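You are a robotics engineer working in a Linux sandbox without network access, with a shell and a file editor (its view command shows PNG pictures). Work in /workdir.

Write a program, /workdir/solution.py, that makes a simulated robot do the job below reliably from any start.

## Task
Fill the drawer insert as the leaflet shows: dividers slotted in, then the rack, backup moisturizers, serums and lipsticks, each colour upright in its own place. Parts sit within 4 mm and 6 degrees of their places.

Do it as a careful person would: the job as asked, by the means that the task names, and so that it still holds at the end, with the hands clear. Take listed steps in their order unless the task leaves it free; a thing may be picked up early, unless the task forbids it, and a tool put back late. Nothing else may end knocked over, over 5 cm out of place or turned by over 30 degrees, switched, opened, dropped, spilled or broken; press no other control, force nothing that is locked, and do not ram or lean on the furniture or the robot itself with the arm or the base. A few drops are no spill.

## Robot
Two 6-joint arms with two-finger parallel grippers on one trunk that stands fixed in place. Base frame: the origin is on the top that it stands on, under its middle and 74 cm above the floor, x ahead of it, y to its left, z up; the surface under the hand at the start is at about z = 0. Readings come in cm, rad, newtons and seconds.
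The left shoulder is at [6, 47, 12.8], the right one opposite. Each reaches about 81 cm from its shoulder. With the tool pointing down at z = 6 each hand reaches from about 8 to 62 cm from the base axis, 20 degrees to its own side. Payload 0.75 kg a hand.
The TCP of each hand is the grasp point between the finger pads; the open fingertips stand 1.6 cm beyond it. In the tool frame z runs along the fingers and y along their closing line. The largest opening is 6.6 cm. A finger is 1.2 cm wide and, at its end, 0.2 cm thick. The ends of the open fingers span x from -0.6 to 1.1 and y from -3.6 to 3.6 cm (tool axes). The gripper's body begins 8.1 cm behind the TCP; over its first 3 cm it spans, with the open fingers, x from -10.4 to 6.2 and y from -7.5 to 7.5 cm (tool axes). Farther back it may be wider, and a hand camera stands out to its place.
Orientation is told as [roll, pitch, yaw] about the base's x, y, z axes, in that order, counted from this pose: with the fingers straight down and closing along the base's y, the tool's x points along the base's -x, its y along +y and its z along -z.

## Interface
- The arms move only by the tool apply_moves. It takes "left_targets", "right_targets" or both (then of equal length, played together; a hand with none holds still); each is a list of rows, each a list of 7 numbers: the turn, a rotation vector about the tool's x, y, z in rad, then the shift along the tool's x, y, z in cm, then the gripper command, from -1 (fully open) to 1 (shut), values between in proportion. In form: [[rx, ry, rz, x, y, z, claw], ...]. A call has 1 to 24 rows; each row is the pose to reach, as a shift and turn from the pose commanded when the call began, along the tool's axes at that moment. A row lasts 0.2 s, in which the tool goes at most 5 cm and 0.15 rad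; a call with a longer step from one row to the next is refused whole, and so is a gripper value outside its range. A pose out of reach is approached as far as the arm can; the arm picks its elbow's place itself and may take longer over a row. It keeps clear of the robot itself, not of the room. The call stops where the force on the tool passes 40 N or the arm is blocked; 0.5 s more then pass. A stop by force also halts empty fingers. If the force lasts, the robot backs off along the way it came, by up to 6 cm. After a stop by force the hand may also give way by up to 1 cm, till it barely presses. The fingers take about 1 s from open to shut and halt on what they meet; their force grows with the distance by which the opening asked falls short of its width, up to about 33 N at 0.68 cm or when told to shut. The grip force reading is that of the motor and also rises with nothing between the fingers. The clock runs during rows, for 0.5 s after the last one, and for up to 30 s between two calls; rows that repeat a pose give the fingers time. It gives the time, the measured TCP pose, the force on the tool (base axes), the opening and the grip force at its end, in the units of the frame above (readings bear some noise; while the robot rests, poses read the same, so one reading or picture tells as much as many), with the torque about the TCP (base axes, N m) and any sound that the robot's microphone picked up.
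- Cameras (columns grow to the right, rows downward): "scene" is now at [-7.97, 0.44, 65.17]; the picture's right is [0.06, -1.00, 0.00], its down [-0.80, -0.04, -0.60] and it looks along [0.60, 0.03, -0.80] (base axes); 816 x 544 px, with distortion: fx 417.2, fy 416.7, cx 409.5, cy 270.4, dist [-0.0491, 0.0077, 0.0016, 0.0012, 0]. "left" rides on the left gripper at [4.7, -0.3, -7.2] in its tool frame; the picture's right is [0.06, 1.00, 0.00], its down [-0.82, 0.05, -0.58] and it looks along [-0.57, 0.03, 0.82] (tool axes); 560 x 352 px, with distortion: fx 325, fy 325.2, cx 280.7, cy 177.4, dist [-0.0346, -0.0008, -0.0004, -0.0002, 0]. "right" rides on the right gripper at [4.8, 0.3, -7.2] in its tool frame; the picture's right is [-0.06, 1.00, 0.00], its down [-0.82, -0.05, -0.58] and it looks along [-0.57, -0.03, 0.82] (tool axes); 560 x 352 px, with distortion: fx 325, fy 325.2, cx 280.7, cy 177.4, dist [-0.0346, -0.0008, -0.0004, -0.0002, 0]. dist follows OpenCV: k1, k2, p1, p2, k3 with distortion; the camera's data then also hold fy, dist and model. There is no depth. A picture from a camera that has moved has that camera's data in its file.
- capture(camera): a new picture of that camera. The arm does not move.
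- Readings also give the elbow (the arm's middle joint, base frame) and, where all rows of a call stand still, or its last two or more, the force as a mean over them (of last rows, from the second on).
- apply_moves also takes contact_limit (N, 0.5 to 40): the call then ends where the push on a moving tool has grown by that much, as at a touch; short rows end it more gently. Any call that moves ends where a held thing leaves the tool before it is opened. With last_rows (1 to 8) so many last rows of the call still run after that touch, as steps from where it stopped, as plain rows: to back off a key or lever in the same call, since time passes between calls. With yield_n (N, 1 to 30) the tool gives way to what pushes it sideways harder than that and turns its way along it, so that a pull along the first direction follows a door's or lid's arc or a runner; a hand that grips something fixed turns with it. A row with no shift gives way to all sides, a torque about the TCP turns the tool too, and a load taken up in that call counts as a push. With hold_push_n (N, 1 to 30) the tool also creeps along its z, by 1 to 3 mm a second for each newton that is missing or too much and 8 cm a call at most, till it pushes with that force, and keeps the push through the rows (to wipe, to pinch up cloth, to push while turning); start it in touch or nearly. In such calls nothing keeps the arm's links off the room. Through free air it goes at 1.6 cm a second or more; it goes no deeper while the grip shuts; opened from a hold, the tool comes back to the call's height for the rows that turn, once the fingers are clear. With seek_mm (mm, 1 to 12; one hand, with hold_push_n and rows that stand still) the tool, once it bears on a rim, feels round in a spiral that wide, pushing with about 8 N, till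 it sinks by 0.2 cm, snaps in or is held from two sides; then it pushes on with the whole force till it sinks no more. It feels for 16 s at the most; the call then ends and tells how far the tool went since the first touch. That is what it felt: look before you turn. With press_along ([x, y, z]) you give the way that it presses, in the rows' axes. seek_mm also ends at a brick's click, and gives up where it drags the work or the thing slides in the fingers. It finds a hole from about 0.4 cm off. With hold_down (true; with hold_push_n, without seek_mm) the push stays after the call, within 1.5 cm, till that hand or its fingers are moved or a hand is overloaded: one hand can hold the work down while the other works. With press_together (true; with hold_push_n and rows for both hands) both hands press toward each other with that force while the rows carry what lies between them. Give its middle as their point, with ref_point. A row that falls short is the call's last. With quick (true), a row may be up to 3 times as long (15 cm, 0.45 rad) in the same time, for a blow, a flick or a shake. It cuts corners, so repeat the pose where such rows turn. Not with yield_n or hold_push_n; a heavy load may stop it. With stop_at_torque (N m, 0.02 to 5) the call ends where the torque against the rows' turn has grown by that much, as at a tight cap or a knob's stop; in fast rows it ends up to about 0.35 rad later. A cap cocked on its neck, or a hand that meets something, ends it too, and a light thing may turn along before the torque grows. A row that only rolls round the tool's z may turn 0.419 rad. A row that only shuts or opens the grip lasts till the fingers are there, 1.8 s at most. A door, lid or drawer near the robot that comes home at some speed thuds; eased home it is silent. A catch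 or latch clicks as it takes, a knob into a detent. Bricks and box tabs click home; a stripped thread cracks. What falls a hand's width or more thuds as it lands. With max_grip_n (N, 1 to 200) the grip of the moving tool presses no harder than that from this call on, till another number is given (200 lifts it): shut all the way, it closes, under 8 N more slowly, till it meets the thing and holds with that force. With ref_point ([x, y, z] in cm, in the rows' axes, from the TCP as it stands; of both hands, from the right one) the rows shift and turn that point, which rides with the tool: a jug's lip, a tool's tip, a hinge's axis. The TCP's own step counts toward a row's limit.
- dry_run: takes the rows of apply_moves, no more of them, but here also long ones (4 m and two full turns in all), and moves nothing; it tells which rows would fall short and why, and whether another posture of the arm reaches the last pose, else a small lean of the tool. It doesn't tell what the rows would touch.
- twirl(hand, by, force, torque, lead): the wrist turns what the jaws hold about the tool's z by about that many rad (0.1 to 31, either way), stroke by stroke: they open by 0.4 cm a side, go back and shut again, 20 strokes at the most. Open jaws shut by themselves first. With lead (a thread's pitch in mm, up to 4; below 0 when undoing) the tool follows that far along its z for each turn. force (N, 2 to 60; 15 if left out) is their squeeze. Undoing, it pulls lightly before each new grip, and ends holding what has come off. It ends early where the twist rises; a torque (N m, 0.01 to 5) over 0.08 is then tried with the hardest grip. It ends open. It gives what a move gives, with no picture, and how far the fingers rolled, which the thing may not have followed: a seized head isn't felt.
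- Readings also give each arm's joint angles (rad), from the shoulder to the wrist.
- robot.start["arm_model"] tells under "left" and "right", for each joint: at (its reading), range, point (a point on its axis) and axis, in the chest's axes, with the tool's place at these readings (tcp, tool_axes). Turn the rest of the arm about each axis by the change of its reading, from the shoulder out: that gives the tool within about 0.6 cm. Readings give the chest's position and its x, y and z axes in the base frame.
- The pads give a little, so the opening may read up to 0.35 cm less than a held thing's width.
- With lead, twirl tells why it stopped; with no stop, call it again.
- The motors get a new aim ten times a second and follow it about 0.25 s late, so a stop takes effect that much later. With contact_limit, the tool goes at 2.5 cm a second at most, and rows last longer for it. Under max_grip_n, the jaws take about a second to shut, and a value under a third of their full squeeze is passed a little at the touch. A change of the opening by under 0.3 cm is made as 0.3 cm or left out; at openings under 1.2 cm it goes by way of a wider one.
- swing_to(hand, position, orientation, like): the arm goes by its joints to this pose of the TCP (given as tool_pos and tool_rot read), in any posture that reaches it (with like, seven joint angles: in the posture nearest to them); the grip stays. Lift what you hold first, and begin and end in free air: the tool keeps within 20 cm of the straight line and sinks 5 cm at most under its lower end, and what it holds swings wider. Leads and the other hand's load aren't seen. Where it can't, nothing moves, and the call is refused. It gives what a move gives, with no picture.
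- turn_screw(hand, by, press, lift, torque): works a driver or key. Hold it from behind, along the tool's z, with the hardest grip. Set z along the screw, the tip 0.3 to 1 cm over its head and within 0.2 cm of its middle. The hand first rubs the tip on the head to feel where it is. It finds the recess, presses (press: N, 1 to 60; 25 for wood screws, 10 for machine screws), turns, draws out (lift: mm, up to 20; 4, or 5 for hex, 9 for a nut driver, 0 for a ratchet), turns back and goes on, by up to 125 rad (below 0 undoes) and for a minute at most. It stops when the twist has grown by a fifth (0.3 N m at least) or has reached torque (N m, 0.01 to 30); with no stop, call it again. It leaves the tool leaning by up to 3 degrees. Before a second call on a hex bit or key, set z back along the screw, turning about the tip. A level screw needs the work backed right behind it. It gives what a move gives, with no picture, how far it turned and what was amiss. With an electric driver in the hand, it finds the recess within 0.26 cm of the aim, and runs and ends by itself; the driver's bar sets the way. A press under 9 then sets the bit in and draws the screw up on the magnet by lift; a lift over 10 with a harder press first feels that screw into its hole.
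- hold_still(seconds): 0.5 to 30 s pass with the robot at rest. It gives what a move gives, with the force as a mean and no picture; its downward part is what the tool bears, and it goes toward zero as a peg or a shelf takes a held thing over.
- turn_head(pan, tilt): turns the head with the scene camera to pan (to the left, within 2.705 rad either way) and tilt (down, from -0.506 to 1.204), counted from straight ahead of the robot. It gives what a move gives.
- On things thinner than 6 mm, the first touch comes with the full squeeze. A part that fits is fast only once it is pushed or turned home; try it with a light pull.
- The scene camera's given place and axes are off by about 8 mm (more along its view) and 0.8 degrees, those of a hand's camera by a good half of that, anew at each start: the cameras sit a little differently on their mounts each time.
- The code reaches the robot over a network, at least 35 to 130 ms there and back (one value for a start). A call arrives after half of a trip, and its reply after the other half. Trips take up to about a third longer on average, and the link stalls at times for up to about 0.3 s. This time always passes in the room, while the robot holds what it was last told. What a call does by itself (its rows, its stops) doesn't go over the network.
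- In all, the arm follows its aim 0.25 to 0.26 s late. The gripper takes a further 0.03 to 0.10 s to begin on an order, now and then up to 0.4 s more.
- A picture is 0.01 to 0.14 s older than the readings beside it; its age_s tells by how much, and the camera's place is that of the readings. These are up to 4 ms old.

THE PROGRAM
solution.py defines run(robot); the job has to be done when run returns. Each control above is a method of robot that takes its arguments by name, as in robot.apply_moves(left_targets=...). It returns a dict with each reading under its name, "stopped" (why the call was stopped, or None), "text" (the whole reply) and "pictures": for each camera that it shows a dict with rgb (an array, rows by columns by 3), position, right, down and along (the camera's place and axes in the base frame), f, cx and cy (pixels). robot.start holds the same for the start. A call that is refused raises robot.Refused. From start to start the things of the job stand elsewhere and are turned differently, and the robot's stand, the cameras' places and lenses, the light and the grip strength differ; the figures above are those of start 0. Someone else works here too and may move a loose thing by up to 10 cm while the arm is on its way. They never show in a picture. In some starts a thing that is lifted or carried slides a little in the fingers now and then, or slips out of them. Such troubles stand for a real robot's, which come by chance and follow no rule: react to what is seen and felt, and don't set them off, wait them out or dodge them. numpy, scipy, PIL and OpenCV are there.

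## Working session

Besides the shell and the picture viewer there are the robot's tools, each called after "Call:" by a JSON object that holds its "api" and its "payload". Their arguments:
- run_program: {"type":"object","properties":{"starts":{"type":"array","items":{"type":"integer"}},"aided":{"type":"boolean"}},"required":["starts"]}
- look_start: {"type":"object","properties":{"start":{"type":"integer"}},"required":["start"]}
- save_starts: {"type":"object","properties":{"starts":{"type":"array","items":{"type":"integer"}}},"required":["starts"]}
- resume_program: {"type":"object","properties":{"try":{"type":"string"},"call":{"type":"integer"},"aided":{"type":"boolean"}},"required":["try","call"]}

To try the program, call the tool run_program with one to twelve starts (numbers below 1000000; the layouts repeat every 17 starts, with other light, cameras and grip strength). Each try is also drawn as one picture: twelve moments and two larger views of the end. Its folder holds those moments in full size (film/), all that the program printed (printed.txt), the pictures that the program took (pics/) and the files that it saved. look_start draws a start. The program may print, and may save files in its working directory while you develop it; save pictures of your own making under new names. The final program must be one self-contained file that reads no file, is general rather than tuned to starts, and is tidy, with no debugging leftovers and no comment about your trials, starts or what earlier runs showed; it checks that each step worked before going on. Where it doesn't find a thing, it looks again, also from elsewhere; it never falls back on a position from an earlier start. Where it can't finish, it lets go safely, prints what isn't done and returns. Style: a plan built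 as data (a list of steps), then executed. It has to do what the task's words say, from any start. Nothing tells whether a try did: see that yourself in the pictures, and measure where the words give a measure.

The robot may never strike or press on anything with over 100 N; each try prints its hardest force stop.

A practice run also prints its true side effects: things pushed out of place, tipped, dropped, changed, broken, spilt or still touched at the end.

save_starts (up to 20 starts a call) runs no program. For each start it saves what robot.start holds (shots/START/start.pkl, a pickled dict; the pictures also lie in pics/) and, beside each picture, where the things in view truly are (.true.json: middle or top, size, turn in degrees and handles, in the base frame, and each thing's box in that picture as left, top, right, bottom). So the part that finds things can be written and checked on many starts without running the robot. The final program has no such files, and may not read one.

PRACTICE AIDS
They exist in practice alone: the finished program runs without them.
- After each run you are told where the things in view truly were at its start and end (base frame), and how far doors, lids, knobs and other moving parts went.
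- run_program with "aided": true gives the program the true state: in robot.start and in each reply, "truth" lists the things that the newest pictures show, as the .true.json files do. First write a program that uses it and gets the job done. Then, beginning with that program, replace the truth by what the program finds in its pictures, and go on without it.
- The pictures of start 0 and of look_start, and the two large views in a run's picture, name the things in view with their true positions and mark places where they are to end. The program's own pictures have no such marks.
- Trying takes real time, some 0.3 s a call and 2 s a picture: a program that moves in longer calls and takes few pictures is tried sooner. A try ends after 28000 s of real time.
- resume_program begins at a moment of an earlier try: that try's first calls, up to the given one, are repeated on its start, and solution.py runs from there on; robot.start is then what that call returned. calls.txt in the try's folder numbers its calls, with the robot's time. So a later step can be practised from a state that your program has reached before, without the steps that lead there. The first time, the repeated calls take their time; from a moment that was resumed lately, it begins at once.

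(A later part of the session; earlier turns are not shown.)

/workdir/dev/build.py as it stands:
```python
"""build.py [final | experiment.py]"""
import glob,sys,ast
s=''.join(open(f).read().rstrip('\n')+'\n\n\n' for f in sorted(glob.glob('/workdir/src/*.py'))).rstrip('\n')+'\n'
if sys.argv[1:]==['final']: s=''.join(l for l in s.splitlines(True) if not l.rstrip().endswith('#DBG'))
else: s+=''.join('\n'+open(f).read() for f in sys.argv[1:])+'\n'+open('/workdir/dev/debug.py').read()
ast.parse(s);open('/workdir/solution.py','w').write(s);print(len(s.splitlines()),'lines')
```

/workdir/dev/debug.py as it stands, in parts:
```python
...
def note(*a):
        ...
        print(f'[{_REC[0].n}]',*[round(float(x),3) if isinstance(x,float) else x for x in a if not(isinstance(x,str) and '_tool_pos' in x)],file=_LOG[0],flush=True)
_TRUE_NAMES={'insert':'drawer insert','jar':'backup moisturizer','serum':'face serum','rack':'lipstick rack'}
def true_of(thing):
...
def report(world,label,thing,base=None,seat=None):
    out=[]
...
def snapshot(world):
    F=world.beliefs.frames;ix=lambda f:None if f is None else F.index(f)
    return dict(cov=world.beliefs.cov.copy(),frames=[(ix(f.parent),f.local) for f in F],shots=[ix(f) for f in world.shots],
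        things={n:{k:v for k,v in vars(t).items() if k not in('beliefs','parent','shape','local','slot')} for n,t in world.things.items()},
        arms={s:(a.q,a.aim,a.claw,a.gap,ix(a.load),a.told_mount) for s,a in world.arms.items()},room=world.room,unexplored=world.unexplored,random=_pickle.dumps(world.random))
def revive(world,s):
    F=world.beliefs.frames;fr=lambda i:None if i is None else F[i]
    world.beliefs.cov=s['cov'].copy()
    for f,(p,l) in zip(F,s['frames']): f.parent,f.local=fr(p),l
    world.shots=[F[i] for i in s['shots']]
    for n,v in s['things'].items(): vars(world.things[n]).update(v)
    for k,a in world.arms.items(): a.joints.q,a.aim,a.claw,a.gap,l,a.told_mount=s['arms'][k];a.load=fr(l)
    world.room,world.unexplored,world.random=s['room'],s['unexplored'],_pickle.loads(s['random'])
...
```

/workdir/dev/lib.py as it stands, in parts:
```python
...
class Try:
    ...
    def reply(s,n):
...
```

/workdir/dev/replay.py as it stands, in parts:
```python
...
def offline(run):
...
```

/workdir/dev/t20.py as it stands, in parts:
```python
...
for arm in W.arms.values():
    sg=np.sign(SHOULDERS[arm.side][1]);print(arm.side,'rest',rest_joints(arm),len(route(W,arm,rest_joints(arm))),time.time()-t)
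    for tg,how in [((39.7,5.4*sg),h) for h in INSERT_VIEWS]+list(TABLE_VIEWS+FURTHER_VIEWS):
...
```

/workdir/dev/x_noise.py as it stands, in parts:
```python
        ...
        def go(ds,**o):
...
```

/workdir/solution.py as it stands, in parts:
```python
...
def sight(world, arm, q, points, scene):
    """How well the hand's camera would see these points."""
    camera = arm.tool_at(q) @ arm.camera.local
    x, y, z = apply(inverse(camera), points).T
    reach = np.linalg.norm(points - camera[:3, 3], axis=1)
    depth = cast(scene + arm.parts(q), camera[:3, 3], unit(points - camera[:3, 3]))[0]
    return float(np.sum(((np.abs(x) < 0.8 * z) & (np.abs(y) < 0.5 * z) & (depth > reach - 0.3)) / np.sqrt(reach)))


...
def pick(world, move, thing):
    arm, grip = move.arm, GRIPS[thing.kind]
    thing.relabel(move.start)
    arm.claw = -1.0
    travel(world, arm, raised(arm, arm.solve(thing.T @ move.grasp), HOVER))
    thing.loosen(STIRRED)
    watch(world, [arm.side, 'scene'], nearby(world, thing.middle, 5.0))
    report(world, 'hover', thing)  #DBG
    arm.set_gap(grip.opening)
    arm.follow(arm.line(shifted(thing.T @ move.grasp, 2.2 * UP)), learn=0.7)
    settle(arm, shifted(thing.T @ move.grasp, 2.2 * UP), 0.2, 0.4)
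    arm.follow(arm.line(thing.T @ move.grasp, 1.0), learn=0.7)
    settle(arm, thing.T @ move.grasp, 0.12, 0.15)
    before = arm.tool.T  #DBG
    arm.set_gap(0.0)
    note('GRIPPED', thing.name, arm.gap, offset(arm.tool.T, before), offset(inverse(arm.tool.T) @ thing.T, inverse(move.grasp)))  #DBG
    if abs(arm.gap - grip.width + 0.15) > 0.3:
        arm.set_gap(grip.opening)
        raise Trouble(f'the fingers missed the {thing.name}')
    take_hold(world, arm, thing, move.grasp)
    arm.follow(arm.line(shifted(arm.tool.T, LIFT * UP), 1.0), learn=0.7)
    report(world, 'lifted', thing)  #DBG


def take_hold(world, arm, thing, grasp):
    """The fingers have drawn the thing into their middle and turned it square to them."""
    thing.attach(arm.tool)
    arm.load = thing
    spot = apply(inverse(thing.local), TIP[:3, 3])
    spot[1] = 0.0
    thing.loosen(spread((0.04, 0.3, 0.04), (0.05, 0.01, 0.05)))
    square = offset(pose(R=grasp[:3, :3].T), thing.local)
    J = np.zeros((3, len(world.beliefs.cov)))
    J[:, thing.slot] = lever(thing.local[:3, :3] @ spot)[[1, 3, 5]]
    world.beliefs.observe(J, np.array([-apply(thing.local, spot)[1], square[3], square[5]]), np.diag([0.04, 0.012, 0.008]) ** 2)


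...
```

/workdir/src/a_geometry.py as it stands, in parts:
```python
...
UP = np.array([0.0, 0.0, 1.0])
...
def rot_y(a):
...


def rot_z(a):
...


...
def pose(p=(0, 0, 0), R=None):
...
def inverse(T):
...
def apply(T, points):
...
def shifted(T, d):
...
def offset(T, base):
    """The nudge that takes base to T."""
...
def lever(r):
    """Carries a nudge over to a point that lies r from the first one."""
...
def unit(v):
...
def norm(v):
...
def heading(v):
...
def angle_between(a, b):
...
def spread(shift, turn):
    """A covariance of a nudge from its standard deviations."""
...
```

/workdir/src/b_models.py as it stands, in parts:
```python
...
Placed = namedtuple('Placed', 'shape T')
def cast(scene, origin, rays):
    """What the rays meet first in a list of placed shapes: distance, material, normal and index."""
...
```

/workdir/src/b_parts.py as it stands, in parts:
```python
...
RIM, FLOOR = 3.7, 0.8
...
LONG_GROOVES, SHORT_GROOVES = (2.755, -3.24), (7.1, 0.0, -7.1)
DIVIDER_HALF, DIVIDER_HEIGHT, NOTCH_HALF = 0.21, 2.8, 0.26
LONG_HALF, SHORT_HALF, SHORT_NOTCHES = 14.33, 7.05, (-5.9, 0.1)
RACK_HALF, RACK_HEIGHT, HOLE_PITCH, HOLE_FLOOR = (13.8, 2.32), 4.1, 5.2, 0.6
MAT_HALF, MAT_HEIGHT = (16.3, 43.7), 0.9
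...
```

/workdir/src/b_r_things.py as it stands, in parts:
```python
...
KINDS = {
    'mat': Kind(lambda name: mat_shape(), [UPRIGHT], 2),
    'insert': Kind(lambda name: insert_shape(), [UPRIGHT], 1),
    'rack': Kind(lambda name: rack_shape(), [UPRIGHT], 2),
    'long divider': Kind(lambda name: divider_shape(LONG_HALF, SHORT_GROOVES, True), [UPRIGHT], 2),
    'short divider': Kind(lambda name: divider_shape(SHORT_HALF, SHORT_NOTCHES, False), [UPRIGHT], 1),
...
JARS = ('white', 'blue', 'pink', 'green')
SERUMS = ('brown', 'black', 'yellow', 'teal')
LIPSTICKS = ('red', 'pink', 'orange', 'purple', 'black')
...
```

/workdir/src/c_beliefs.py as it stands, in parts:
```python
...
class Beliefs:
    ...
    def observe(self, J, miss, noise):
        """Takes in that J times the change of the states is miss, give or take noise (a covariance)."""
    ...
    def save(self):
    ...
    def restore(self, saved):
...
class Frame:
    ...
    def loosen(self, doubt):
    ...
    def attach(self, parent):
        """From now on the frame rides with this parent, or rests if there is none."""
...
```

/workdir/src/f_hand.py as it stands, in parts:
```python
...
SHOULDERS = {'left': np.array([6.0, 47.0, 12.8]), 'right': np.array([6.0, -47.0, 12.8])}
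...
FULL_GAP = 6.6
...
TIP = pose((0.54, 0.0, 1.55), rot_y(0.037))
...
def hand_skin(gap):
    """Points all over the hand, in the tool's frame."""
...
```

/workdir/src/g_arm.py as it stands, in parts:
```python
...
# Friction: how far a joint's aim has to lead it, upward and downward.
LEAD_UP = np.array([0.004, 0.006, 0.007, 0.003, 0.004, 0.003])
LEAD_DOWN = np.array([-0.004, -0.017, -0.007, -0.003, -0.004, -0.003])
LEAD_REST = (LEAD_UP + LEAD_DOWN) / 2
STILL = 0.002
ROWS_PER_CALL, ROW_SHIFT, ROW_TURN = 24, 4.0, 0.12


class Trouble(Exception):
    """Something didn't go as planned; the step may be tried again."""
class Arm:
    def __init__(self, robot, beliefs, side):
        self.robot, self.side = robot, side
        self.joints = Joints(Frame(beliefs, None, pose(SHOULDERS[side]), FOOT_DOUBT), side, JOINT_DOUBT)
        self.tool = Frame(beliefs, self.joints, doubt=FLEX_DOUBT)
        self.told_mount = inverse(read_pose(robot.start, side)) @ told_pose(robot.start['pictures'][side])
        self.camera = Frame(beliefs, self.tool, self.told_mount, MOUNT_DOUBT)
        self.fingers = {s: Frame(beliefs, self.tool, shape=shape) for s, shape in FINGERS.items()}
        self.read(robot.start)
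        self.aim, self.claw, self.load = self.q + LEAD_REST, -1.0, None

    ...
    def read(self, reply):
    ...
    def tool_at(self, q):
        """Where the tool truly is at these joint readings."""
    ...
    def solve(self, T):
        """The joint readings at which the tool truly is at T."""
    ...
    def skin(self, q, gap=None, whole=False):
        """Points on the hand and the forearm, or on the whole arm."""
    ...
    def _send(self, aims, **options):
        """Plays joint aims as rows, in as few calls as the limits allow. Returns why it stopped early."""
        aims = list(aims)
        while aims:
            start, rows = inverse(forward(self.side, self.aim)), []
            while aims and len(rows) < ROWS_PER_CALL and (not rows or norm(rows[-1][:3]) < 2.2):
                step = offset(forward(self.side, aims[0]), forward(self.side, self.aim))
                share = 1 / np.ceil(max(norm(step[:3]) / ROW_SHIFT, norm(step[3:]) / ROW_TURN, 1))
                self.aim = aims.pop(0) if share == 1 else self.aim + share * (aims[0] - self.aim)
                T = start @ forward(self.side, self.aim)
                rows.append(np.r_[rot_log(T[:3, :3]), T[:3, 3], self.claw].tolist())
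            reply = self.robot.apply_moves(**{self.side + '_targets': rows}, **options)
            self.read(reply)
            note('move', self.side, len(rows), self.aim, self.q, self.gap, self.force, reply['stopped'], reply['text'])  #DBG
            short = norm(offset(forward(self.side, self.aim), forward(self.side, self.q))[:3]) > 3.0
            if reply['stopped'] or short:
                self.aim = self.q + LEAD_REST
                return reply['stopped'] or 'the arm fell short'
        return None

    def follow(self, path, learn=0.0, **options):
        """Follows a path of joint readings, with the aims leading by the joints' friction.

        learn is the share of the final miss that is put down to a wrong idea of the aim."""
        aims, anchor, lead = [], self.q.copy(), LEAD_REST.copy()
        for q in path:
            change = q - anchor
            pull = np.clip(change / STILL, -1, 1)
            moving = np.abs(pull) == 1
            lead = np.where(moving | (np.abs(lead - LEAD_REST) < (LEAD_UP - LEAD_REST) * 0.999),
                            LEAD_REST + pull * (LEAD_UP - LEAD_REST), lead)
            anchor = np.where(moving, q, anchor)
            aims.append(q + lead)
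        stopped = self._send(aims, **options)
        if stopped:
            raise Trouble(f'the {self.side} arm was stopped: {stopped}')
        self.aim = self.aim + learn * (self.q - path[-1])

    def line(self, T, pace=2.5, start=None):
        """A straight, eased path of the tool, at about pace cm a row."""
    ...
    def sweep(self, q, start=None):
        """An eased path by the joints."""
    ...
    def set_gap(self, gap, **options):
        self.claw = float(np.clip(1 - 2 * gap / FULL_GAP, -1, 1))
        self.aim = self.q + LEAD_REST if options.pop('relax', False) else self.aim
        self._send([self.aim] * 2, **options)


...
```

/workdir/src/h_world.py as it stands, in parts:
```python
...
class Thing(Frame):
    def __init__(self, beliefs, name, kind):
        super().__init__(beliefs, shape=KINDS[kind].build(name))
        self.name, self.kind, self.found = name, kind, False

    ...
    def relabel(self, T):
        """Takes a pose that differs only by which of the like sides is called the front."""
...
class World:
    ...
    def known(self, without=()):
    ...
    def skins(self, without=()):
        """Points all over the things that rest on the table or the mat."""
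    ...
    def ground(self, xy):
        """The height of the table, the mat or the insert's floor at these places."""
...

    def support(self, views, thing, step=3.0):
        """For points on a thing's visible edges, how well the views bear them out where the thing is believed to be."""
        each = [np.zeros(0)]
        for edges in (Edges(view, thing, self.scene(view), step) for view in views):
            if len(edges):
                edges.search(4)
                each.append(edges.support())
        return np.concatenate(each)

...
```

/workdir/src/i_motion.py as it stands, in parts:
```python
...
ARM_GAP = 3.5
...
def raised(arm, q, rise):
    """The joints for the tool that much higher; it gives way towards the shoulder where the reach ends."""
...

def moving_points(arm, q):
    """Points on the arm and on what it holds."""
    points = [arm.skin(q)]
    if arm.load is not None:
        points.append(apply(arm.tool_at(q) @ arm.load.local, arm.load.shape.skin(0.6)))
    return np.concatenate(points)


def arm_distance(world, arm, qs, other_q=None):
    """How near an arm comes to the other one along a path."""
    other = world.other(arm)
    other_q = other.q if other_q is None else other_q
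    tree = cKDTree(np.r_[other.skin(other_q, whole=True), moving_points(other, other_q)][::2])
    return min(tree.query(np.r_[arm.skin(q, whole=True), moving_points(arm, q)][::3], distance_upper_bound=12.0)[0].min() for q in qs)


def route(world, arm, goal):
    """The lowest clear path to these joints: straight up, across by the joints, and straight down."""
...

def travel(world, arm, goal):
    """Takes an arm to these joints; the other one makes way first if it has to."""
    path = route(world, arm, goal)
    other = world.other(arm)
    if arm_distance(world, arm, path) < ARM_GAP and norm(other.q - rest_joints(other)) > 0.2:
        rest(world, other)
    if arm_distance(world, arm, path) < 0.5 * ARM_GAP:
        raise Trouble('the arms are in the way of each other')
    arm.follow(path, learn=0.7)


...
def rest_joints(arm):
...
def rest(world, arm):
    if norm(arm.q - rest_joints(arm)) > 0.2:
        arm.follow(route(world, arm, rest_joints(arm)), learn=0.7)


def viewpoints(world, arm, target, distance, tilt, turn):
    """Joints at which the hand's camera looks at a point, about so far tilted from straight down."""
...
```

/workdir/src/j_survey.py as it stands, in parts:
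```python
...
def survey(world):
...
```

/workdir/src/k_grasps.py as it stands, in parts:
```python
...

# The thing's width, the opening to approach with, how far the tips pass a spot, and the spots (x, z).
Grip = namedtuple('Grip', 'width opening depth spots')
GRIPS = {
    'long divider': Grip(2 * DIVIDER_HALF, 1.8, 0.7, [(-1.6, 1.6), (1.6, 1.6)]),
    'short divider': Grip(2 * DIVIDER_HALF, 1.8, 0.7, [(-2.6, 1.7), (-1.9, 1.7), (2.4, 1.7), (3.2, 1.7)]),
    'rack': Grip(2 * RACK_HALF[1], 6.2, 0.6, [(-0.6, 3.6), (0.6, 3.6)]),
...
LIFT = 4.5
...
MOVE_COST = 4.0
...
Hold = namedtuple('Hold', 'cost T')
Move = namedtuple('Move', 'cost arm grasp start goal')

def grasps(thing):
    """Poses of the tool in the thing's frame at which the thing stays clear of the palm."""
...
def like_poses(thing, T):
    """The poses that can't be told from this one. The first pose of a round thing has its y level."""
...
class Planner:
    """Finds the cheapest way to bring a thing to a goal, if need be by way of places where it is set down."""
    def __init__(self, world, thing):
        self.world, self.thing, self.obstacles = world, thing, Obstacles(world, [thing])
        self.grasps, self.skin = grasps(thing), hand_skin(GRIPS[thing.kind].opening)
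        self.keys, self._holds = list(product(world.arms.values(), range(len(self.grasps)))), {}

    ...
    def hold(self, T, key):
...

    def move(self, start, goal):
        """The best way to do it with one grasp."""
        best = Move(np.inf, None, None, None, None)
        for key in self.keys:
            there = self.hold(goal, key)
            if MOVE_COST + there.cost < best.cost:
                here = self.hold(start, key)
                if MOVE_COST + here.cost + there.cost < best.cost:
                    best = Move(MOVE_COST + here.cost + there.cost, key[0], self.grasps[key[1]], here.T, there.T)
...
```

```bash
cd /workdir; cp -r src bak/src_004; python3 - <<'E'
def sub(f,a,b):
    s=open(f).read(); assert s.count(a)==1,(f,a,s.count(a)); open(f,'w').write(s.replace(a,b))
f='src/g_arm.py'
sub(f,"""LEAD_UP = np.array([0.004, 0.006, 0.007, 0.003, 0.004, 0.003])
LEAD_DOWN = np.array([-0.004, -0.017, -0.007, -0.003, -0.004, -0.003])
""","""LEAD_UP = np.array([0.003, 0.006, 0.008, 0.002, 0.004, 0.003])
LEAD_DOWN = np.array([-0.003, -0.02, -0.006, -0.002, -0.005, -0.003])
""")
sub(f,"STILL = 0.002\n","""STILL = 0.002
# Coming from here, each joint has taken up its friction in the way that it does on the way down.
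RUN_UP = np.array([0.01, -0.035, -0.02, 0.01, 0.055, 0.012])
""")
sub(f,"        self.aim, self.claw, self.load = self.q + LEAD_REST, -1.0, None","        self.aim, self.sag, self.claw, self.load = self.q, np.zeros(6), -1.0, None")
sub(f,"                self.aim = self.q + LEAD_REST\n","                self.aim = self.q if reply['stopped'] else self.aim\n")
sub(f,'''    def follow(self, path, learn=0.0, **options):
        """Follows a path of joint readings, with the aims leading by the joints' friction.

        learn is the share of the final miss that is put down to a wrong idea of the aim."""
''','''    def follow(self, path, **options):
        """Follows a path of joint readings, with the aims leading by the joints' friction and sag."""
''')
sub(f,"aims.append(q + lead)","aims.append(q + lead + self.sag)")
sub(f,"""        self.aim = self.aim + learn * (self.q - path[-1])
""",'''
    def approach(self, T, learn):
        """Comes down to a pose in free air, always in the same way; a share of the miss is put down to sag."""
        q = self.solve(T)
        self.follow(self.sweep(q + RUN_UP) + [q + share * RUN_UP for share in (1.0, 0.7, 0.45, 0.25, 0.1, 0.0)])
        self.sag = np.clip(self.sag + learn * (q - self.q), -0.03, 0.03)
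''')
sub(f,"""        self.aim = self.q + LEAD_REST if options.pop('relax', False) else self.aim
""","")
f='src/i_motion.py'
sub(f,"    arm.follow(path, learn=0.7)\n","    arm.sag = 0.5 * arm.sag\n    arm.follow(path)\n")
sub(f,"rest_joints(arm)), learn=0.7)","rest_joints(arm)))")
sub(f,'''def arm_distance(world, arm, qs, other_q=None):
    """How near an arm comes to the other one along a path."""
    other = world.other(arm)
    other_q = other.q if other_q is None else other_q
    tree = cKDTree(np.r_[other.skin(other_q, whole=True), moving_points(other, other_q)][::2])
    return min(tree.query(np.r_[arm.skin(q, whole=True), moving_points(arm, q)][::3], distance_upper_bound=12.0)[0].min() for q in qs)
''','''class Sweep:
    """The room that an arm takes up at some joint readings."""

    def __init__(self, arm, qs):
        self.tree = cKDTree(np.concatenate([moving_points(arm, q, whole=True)[::2] for q in qs]))

    def distance(self, arm, qs):
        """How near the other arm comes to it along a path."""
        return min(self.tree.query(moving_points(arm, q, whole=True)[::3], distance_upper_bound=8.0)[0].min() for q in qs)
''')
sub(f,"def moving_points(arm, q):","def moving_points(arm, q, whole=False):")
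sub(f,"    points = [arm.skin(q)]\n","    points = [arm.skin(q, whole=whole)]\n")
sub(f,"""    if arm_distance(world, arm, path) < ARM_GAP and norm(other.q - rest_joints(other)) > 0.2:
        rest(world, other)
    if arm_distance(world, arm, path) < 0.5 * ARM_GAP:
""","""    if Sweep(other, [other.q]).distance(arm, path + list(ahead)) < ARM_GAP:
        rest(world, other)
    if Sweep(other, [other.q]).distance(arm, path + list(ahead)) < 0.5 * ARM_GAP:
""")
sub(f,'''def travel(world, arm, goal):
    """Takes an arm to these joints; the other one makes way first if it has to."""''','''def travel(world, arm, goal, ahead=()):
    """Takes an arm to these joints. The other one first makes way for that, and for the joints that lie ahead."""''')
f='src/h_world.py'
sub(f,'''    def support(self, views, thing, step=3.0):''','''    def weigh(self, views, thing, others, guesses):
        """Fits a thing from each guess (pose, doubt) and keeps the best. Returns its edges' support and their count."""
        before, results = self.beliefs.save(), []
        for T, doubt in guesses:
            self.beliefs.restore(before)
            thing.local = thing.local @ inverse(thing.T) @ T
            thing.loosen(doubt)
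            fit = self.fit(views, dict.fromkeys([thing, *others]))
            support, count = fit.support(thing)
            note('WATCH', thing.name, '/'.join('%.2f(%d)' % fit.support(thing, v) for v in views), 'all %.2f' % fit.support()[0], 'moved', norm(fit.moved))  #DBG
            results.append(((support - 0.3) * count, support, count, self.beliefs.save()))
        _, support, count, after = max(results, key=lambda result: result[0])
        self.beliefs.restore(after)
        return support, count

    def support(self, views, thing, step=3.0):''')
sub(f,"        self.name, self.kind, self.found = name, kind, False","        self.name, self.kind, self.found, self.placed = name, kind, False, False")
f='src/k_grasps.py'
s=open(f).read()
a=s.index("# The thing's width");b=s.index("LEANS =")
s=s[:a]+'''# The thing's width, the opening to approach with, how far the tips pass a spot, the spots (x, z),
# and how far above its seat the thing is let go.
Grip = namedtuple('Grip', 'width opening depth spots drop')
GRIPS = {
    'long divider': Grip(2 * DIVIDER_HALF, 1.8, 0.7, [(-1.2, 1.6), (1.2, 1.6)], 0.0),
    'short divider': Grip(2 * DIVIDER_HALF, 1.8, 0.7, [(-2.6, 1.7), (-1.9, 1.7), (2.4, 1.7), (3.2, 1.7)], 0.0),
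    'rack': Grip(2 * RACK_HALF[1], 6.2, 0.6, [(0.0, 3.4), (0.0, 3.6)], 0.6),
    'jar': Grip(5.4, FULL_GAP, 0.7, [(0.0, 3.95), (0.0, 4.25)], 0.05),
    'serum': Grip(3.58, 5.0, 0.7, [(0.0, 4.1)], 0.0),
    'lipstick': Grip(1.84, 3.2, 0.35, [(0.0, 5.2)], 0.1),
}
'''+s[b:]
s=s.replace("Move = namedtuple('Move', 'cost arm grasp start goal')","Move = namedtuple('Move', 'cost arm grasp start place')")
a=s.index("    def move(self")
s=s[:a]+'''    def move(self, start, place):
        """The best way to do it with one grasp."""
        best, goal = Move(np.inf, None, None, None, None), place.at(self.grip.drop)
        for key in self.keys:
            there = self.hold(goal, key)
            if MOVE_COST + there.cost < best.cost:
                here = self.hold(start, key)
                if MOVE_COST + here.cost + there.cost < best.cost:
                    turned = place._replace(seat=place.seat @ inverse(goal) @ there.T)
                    best = Move(MOVE_COST + here.cost + there.cost, key[0], self.grasps[key[1]], here.T, turned)
        return best

    def first_move(self, place, stops):
        """The first move of the cheapest way. stops yields the places for the last stop, and for the one before."""
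        best = self.move(self.thing.T, place)
        onward, total = [(0.0, place)], best.cost
        for moves, group in enumerate(stops, 2):
            if total < moves * (MOVE_COST + 0.5):
                break
            group = [(min(cost + self.move(stop.at(0.0), then).cost for cost, then in onward), stop) for stop in group]
            for cost, stop in sorted(group, key=lambda pair: pair[0]):
                if cost + MOVE_COST < total:
                    move = self.move(self.thing.T, stop)
                    total, best = min((total, best), (cost + move.cost, move), key=lambda pair: pair[0])
                    onward.append((cost, stop))
        note('MOVE', self.thing.name, total, best.cost, best.arm and (best.arm.side, best.grasp[:3, 3], best.place.at(0)[:3, 3]))  #DBG
        if best.arm is None:
            raise Trouble(f'neither hand can get at the {self.thing.name}')
        return best


def free_spots(world, thing, count):
    """Level places with room around them, where both arms reach."""
    grid = np.array(list(product(np.arange(13.0, 34.0, 1.5), np.arange(-25.0, 40.0, 1.5))))
    ring = np.array([(np.cos(a), np.sin(a)) for a in np.arange(8) * np.pi / 4]) * (thing.shape.high[0] + 1.2)
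    levels = world.ground((grid[:, None] + ring).reshape(-1, 2)).reshape(len(grid), -1)
    points = np.c_[grid, levels[:, 0]]
    room = cKDTree(world.skins([thing])[:, :2]).query(grid)[0]
    merit = np.minimum(room, 7.0) - 0.08 * np.hypot(grid[:, 0] - 22.0, grid[:, 1])
    merit[(np.ptp(levels, axis=1) > 0.05) | (levels[:, 0] > 1.3 * MAT_HEIGHT) | (room < thing.shape.high[0] + 1.5)] = -np.inf
    for _ in range(count):
        best = int(np.argmax(merit))
        if merit[best] > -np.inf:
            yield points[best]
        merit[np.linalg.norm(grid - grid[best], axis=1) < 10.0] = -np.inf


def stops(world, thing):
    """Where a thing may be set down on its way: upright, and before that lying with its foot away from a shoulder."""
    if thing.kind == 'short divider':
        yield [place for place in short_divider_places(world) if is_free(world, place)]
    elif not KINDS[thing.kind].turns:
        spots, stance, on_mat = list(free_spots(world, thing, 3)), KINDS[thing.kind].stances[1], inverse(world.mat.T)
        yield [Place(world.mat, on_mat @ pose(p), 0.0) for p in spots]
        yield [Place(world.mat, on_mat @ pose(p + stance.lift * UP, rot_z(heading(shoulder - p)) @ stance.R) @ pose(-thing.shape.middle), 0.0)
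               for p in spots[:2] for shoulder in SHOULDERS.values()]
'''
s=s.replace("""        self.grasps, self.skin = grasps(thing), hand_skin(GRIPS[thing.kind].opening)""","""        self.grip = GRIPS[thing.kind]
        self.grasps, self.skin = grasps(thing), hand_skin(self.grip.opening)""")
open(f,'w').write(s)
E
cat > src/k_a_places.py <<'E'
# ----------------------------------------------------------------------------
# Where the leaflet puts the parts
# ----------------------------------------------------------------------------

CELLS = (10.65, 3.55, -3.55, -10.65)
JAR_ROW, SERUM_ROW, RACK_ROW = 6.19, -0.24, -6.91
ACROSS = rot_z(np.pi / 2)


class Place(namedtuple('Place', 'base seat entry')):
    """A thing's pose in the frame of a base, and the height above it at which the thing first meets walls."""

    def at(self, rise):
        return self.base.T @ shifted(self.seat, rise * UP)


def in_insert(world, x, y, R=None):
    return Place(world.insert, pose((x, y, FLOOR), R), RIM - FLOOR)


def short_divider_places(world):
    return [in_insert(world, LONG_GROOVES[0] - SHORT_NOTCHES[1], y) for y in SHORT_GROOVES]


def in_rack(world, hole):
    return Place(world.rack, pose((hole * HOLE_PITCH, 0.0, HOLE_FLOOR)), RACK_HEIGHT - HOLE_FLOOR)


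def is_free(world, place):
    return all(norm(thing.T[:3, 3] - place.at(0.0)[:3, 3]) > 1.5 for thing in world.known([place.base]))
E
cat > src/l_skills.py <<'E'
# ----------------------------------------------------------------------------
# Watching the work
# ----------------------------------------------------------------------------

STIRRED = spread((0.12, 0.12, 0.02), (0.002, 0.002, 0.008))
SLID = spread((0.12, 0.01, 0.12), (0.004, 0.025, 0.002))
WATCH_POSTS = list(product((27.0, 33.0, 39.0), (0.6, 0.85, 1.1), (-1.0, -0.5, 0.0, 0.5)))


def sight(arm, q, points, scene):
    """How well the hand's camera would see these points."""
    camera = arm.tool_at(q) @ arm.camera.local
    x, y, z = apply(inverse(camera), points).T
    reach = np.linalg.norm(points - camera[:3, 3], axis=1)
    depth = cast(scene + arm.parts(q), camera[:3, 3], unit(points - camera[:3, 3]))[0]
    return float(np.sum(((np.abs(x) < 0.8 * z) & (np.abs(y) < 0.5 * z) & (depth > reach - 0.3)) / np.sqrt(reach)))


def post_watcher(world, worker, tool, corridor):
    """Puts the other hand where it sees the held thing well at this pose of the tool, clear of the worker's corridor."""
    watcher, thing, taken = world.other(worker), worker.load, Sweep(worker, corridor)
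    T, side = tool @ thing.local, np.sign(SHOULDERS[worker.side][1])
    points = apply(T, thing.shape.skin(1.5))
    scene = [Placed(t.shape, T if t is thing else t.T) for t in world.known([world.mat])] + worker.parts(worker.solve(tool))
    posts = [q for distance, tilt, turn in WATCH_POSTS
             for q in islice(viewpoints(world, watcher, apply(T, thing.shape.middle), distance, tilt, turn * side), 1)]
    posts = [q for q in [watcher.q] + posts if taken.distance(watcher, [q]) > ARM_GAP]
    for q in sorted(posts, key=lambda q: -sight(watcher, q, points, scene) * (1.2 if q is watcher.q else 1.0))[:4]:
        if q is watcher.q:
            return
        path = route(world, watcher, q)
        if Sweep(worker, [worker.q]).distance(watcher, path) > ARM_GAP:
            return watcher.follow(path)


def nearby(world, thing):
    return [t for t in world.known([world.mat]) if norm(t.middle - thing.middle) < 4.0 + t.shape.radius]


# ----------------------------------------------------------------------------
# Picking up and setting down
# ----------------------------------------------------------------------------

HOVER, BRINK = 5.0, 2.4


def corners(thing):
    """The corners of a thing's underside, or its middle if it is round."""
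    if not KINDS[thing.kind].turns:
        return np.array([0 * UP, 0.5 * thing.shape.high[2] * UP])
    return np.array(list(product(*zip(thing.shape.low[:2], thing.shape.high[:2]), [0.0])))


def stray(points, T, goal):
    """How far points of a thing are from where they are at the goal: across at most, and each in height."""
    miss = apply(T, points) - apply(goal, points)
    return np.linalg.norm(miss[:, :2], axis=1).max(), miss[:, 2]


def settle(arm, tool, points, bound, learns=(0.8, 0.5, 0.4, 0.3, 0.3)):
    """Brings the tool to a pose, again and again until these points of it are within a bound. Tells if it had to move."""
    for count, learn in enumerate(learns):
        across, heights = stray(points, arm.tool.T, tool)
        note('SETTLE', across, np.abs(heights).max(), (1000 * arm.sag).round())  #DBG
        if across < bound and np.abs(heights).max() < 0.12 + bound:
            break
        arm.approach(tool, learn)
    return count > 0


def pick(world, move, thing):
    arm, grip, tips = move.arm, GRIPS[thing.kind], TIP[None, :3, 3]
    thing.relabel(move.start)
    arm.claw = -1.0
    q = arm.solve(thing.T @ move.grasp)
    travel(world, arm, raised(arm, q, HOVER), [q])
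    world.weigh(world.look(arm.side, 'scene'), thing, nearby(world, thing), [(thing.T, STIRRED)])
    report(world, 'hover', thing)  #DBG
    arm.set_gap(grip.opening)
    settle(arm, shifted(thing.T @ move.grasp, BRINK * UP), tips, 0.15)
    arm.follow(arm.line(thing.T @ move.grasp, 0.6))
    note('REACHED', offset(arm.tool.T, thing.T @ move.grasp))  #DBG
    arm.set_gap(0.0)
    note('GRIPPED', thing.name, arm.gap, offset(arm.tool.T, thing.T @ move.grasp))  #DBG
    if abs(arm.gap - grip.width + 0.15) > 0.3:
        arm.set_gap(grip.opening)
        raise Trouble(f'the fingers missed the {thing.name}')
    take_hold(world, arm, thing, move.grasp)
    arm.follow(arm.line(shifted(arm.tool.T, LIFT * UP), 1.0))


def take_hold(world, arm, thing, grasp):
    """The fingers have drawn the thing into their middle and turned it square to them."""
    thing.attach(arm.tool)
    arm.load = thing
    spot = apply(inverse(thing.local), TIP[:3, 3]) * [1.0, 0.0, 1.0]
    thing.loosen(spread((0.04, 0.3, 0.04), (0.05, 0.01, 0.05)))
    square = offset(pose(R=grasp[:3, :3].T), thing.local)
    J = np.zeros((3, len(world.beliefs.cov)))
    J[:, thing.slot] = lever(thing.local[:3, :3] @ spot)[[1, 3, 5]]
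    world.beliefs.observe(J, np.array([-apply(thing.local, spot)[1], square[3], square[5]]), np.diag([0.04, 0.012, 0.008]) ** 2)


# The ways in: from just above the walls, each pose is a shift along the thing, a height over the entry and a dip of its front end.
WAYS_IN = {'long divider': [(-0.12, 0.95, 0.035), (-0.12, -0.15, 0.035), (0.22, -0.2, 0.035), (0.2, -0.8, 0.0)],
           'short divider': [(-0.08, 0.5, 0.0), (-0.08, -0.5, 0.0), (0.02, -0.9, 0.0)]}
PLAIN_WAY_IN = [(0.0, 0.5, 0.0), (0.0, -0.9, 0.0)]
SEARCH = [(0.0, 0.0)] * 2 + [(0.0, 0.1), (0.0, -0.1), (0.1, 0.0), (-0.1, 0.0), (0.0, 0.2), (0.0, -0.2)]
TOLERANCES = {'long divider': 0.09, 'short divider': 0.08, 'rack': 0.08, 'lipstick': 0.12}


class Placing:
    """Sets the thing that an arm holds into a place."""

    def __init__(self, world, arm, place):
        self.world, self.arm, self.place, self.thing = world, arm, place, arm.load
        self.grip = GRIPS[self.thing.kind]
        self.way = WAYS_IN.get(self.thing.kind, PLAIN_WAY_IN) if place.entry else [(0.0, 0.8, 0.0)]

    def tool(self, along, height, dip=0.0, aside=(0.0, 0.0)):
        T = self.place.at(self.place.entry + height) @ pose((along + aside[0], aside[1], 0.0), rot_y(dip))
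        return T @ inverse(self.thing.local)

    def look(self, doubt, touched=False):
        """Returns how high the thing's corners are above their seat."""
        if touched and self.place.entry:
            self.world.insert.loosen(STIRRED)
        views = self.world.look(self.arm.side, self.world.other(self.arm).side, 'scene')
        self.world.weigh(views, self.thing, nearby(self.world, self.thing), [(self.thing.T, doubt)])
        report(self.world, 'down' if touched else 'above', self.thing, self.place.base, self.place.seat)  #DBG
        return stray(corners(self.thing), self.thing.T, self.place.at(0.0))[1]

    def slide(self, tools):
        path, start = [], self.arm.tool.T
        for tool in tools:
            path, start = path + self.arm.line(tool, 0.3, start), tool
        self.arm.follow(path)
        note('DOWN', offset(self.arm.tool.T, tool), self.arm.force)  #DBG

    def line_up(self, aside):
        points = apply(self.thing.local, corners(self.thing))
        bound = TOLERANCES.get(self.thing.kind, 0.14) if self.place.entry else 0.4
        if settle(self.arm, self.tool(*self.way[0], aside), points, bound) and self.place.entry:
            self.look(0.1 * SLID)
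            settle(self.arm, self.tool(*self.way[0], aside), points, bound, (0.3,) * 5)

    def enter(self, aside):
        """One try at getting it in. Tells whether it is down on its seat."""
        self.line_up(aside)
        if self.place.entry:
            self.slide([self.tool(*step, aside) for step in self.way[1:]])
            if self.look(4 * SLID, True).max() > self.place.entry - 0.35:
                return False
        self.slide([self.tool(0.0, self.grip.drop - self.place.entry - 0.05)])
        return self.look(4 * SLID, True).max() < self.grip.drop + 0.6

    def carry(self):
        arm, above = self.arm, self.arm.solve(self.tool(0.0, 1.3))
        corridor = [raised(arm, above, 3.0), above, arm.solve(self.tool(0.0, -self.place.entry))]
        travel(self.world, arm, above, corridor)
        post_watcher(self.world, arm, self.tool(0.0, 0.0), corridor)
        self.look(SLID)

    def let_go(self):
        arm, thing = self.arm, self.thing
        arm.set_gap(self.grip.opening)
        arm.load = None
        thing.attach(self.place.base)
        arm.follow(arm.line(shifted(arm.tool.T, (LIFT + 1.0) * UP), 1.0))
        views = self.world.look(arm.side, self.world.other(arm).side, 'scene')
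        fallen = pose(np.r_[thing.T[:2, 3], self.place.at(0.0)[2, 3]], self.place.at(0.0)[:3, :3])
        self.world.weigh(views, thing, nearby(self.world, thing), [(fallen, spread((0.15, 0.15, 0.08), 0.01))])
        report(self.world, 'left', thing, self.place.base, self.place.seat)  #DBG

    def run(self):
        self.carry()
        for aside in SEARCH:
            if self.enter(aside):
                return self.let_go()
            note('AGAIN')  #DBG
            self.arm.follow(self.arm.line(self.tool(0.0, 1.2), 0.8))
            self.look(4 * SLID, True)
        raise Trouble(f'the {self.thing.name} does not go in')
E
cat > src/m_plan.py <<'E'
# ----------------------------------------------------------------------------
# The job
# ----------------------------------------------------------------------------

# A step puts one of the parts whose names begin with part into a place.
Step = namedtuple('Step', 'part place')


def make_plan(world):
    plan = [Step('long divider', in_insert(world, x, 0.0, ACROSS)) for x in LONG_GROOVES]
    plan += [Step('short divider', place) for place in short_divider_places(world)]
    plan += [Step('rack', in_insert(world, RACK_ROW, 0.0, ACROSS))]
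    for colours, kind, row in ((JARS, 'jar', JAR_ROW), (SERUMS, 'serum', SERUM_ROW)):
        plan += [Step(f'{colour} {kind}', in_insert(world, row, y)) for colour, y in zip(colours, CELLS)][::-1]
    return plan + [Step(f'{colour} lipstick', in_rack(world, 2 - k)) for k, colour in enumerate(LIPSTICKS)]


def sits(thing, place):
    """Whether a thing is in a place, with a margin on what the job allows."""
    misses = [offset(thing.T, T) for T in like_poses(thing, place.at(0.0))]
    tilt = angle_between(thing.T[:3, 2], place.at(0.0)[:3, 2])
    return norm(thing.middle - apply(place.at(0.0), thing.shape.middle)) < 0.32 and tilt < 0.08 and (not KINDS[thing.kind].turns or min(norm(m[3:]) for m in misses) < 0.08)


def do_step(world, step):
    parts = [t for t in world.known() if t.name.startswith(step.part) and not t.placed]
    thing = min(parts, key=lambda t: norm(t.middle - step.place.at(0.0)[:3, 3]))
    checkpoint(world, thing.name)  #DBG
    for _ in range(4):
        move = Planner(world, thing).first_move(step.place, stops(world, thing))
        pick(world, move, thing)
        Placing(world, move.arm, move.place).run()
        if sits(thing, step.place):
            thing.placed = True
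            thing.relabel(min(like_poses(thing, thing.T), key=lambda T: norm(offset(T, step.place.at(0.0)))))
            return
E
cat > dev/x_all.py <<'E'
def run(robot):
    world=World(robot)
    print('missing',[t.name for t in survey(world)])
    for step in make_plan(world):
        try: do_step(world,step)
        except (Trouble,ValueError) as e:
            print(step.part,e);note('TROUBLE',e)
            if any(a.load for a in world.arms.values()): break
    checkpoint(world,'end')
    for arm in world.arms.values():
        if not arm.load: rest(world,arm)
    print('not placed',[t.name for t in world.things.values() if t.kind in GRIPS and not t.placed])
E
sed -i "s/(a.q,a.aim,a.claw/(a.q,a.sag,a.aim,a.claw/; s/a.joints.q,a.aim,/a.joints.q,a.sag,a.aim,/" dev/debug.py
cat > dev/t30.py <<'E'
exec(open('/workdir/dev/replay.py').read())
def checkpoint(*a): pass
for run in sys.argv[1:]:
  W=offline(run);survey(W);print(run)
  for step in make_plan(W):
    parts=[t for t in W.known() if t.name.startswith(step.part) and not t.placed]
    if not parts: continue
    thing=min(parts,key=lambda t:norm(t.middle-step.place.at(0.0)[:3,3]));out=[];t=time.time()
    for k in range(4):
        try: m=Planner(W,thing).first_move(step.place,stops(W,thing))
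        except Trouble: out.append('IMPOSSIBLE');break
        lean=lambda T:round(np.degrees(np.arccos(-(T@m.grasp)[2,2])))
        out.append(f'{m.arm.side[0]} {m.cost:.1f} {lean(m.start)}/{lean(m.place.at(0))}');thing.local=m.place.at(0)
        if sits(thing,step.place): break
    thing.local=step.place.at(0);thing.placed=True
    print(''.join(w[:2] for w in thing.name.split()),*out,'(%.0fs)'%(time.time()-t),end=' | ')
  print()
E
export OMP_NUM_THREADS=1; python3 dev/build.py dev/x_all.py; (python3 dev/t30.py 009_start19 008_start0 > /tmp/o1 2>&1 & python3 dev/t30.py 009_start32 008_start16 >/tmp/o2 2>&1; wait; cat /tmp/o1 /tmp/o2)
```

```text
2148 lines
009_start19
lodi2 l 4.6 0/0 (0s) | lodi1 l 4.6 0/0 (0s) | shdi3 r 5.1 10/10 l 6.1 10/10 (1s) | shdi2 r 5.1 10/10 l 6.1 10/10 (1s) | shdi1 r 5.1 10/10 (0s) | ra r 6.5 10/10 (0s) | grja l 6.1 30/30 (1s) | pija l 5.0 20/20 (1s) | blja l 4.7 11/10 (1s) | whja l 4.7 9/10 (1s) | tese l 5.9 20/20 (1s) | yese l 4.5 11/10 (1s) | blse l 4.4 0/0 (1s) | brse l 4.4 0/0 (1s) | reli r 7.1 38/38 (0s) | pili r 5.7 30/30 (0s) | orli r 4.7 20/20 (0s) | puli r 4.2 10/10 (0s) | blli r 4.0 0/0 (0s) | 
008_start0
lodi1 l 4.8 0/0 (0s) | lodi2 l 4.6 0/0 (0s) | shdi1 r 5.2 10/10 l 6.4 20/20 (1s) | shdi3 r 9.3 30/30 (1s) | shdi2 r 5.2 10/10 (1s) | ra r 6.6 20/20 (0s) | grja l 6.8 30/30 (1s) | pija l 5.0 20/20 (1s) | blja l 4.7 10/10 (1s) | whja l 4.7 0/0 (1s) | tese l 5.8 20/20 (1s) | yese l 4.5 10/10 (1s) | blse l 4.4 0/0 (1s) | brse l 9.1 38/52 (1s) | reli l 4.0 0/0 (0s) | pili r 5.7 30/30 (0s) | orli r 4.7 20/20 (0s) | puli r 4.2 10/10 (0s) | blli r 4.0 0/0 (0s) | 
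009_start32
lodi2 l 10.9 0/0 (0s) | lodi1 l 4.6 0/0 (0s) | shdi3 r 6.1 10/10 l 6.6 20/20 (2s) | shdi2 r 6.2 20/20 (1s) | shdi1 r 6.7 10/10 (1s) | ra r 5.9 10/10 (0s) | grja l 6.6 30/30 (1s) | pija l 5.0 20/20 (1s) | blja l 4.7 10/10 (1s) | whja l 4.6 0/0 (1s) | tese IMPOSSIBLE (1s) | yese l 4.5 10/10 (1s) | blse l 4.4 0/0 (1s) | brse l 4.4 0/0 (1s) | reli r 8.0 38/52 (0s) | pili r 4.9 20/20 (0s) | orli r 4.2 10/10 (0s) | puli r 4.0 0/0 (0s) | blli r 4.0 0/0 (0s) | 
008_start16
lodi1 l 4.6 0/0 (0s) | lodi2 l 4.6 0/0 (0s) | shdi3 r 5.2 10/10 l 6.1 20/20 (2s) | shdi2 r 8.4 30/30 (1s) | shdi1 r 5.2 10/10 (1s) | ra r 6.7 20/20 (0s) | grja l 6.2 30/30 (1s) | pija l 5.0 20/20 (1s) | blja l 4.7 11/10 (1s) | whja l 4.6 0/0 (1s) | tese l 8.8 38/52 (1s) | yese l 5.2 0/0 l 9.6 38/52 (3s) | blse l 4.3 0/0 (1s) | brse l 4.4 1/0 (1s) | reli l 4.0 0/0 (0s) | pili r 5.6 30/30 (0s) | orli r 4.7 20/20 (0s) | puli r 4.3 10/10 (0s) | blli r 4.0 0/0 (0s) | 
```

```bash
cd /workdir; cp -r src bak/src_005; python3 dev/build.py dev/x_all.py
```

```text
2148 lines
```

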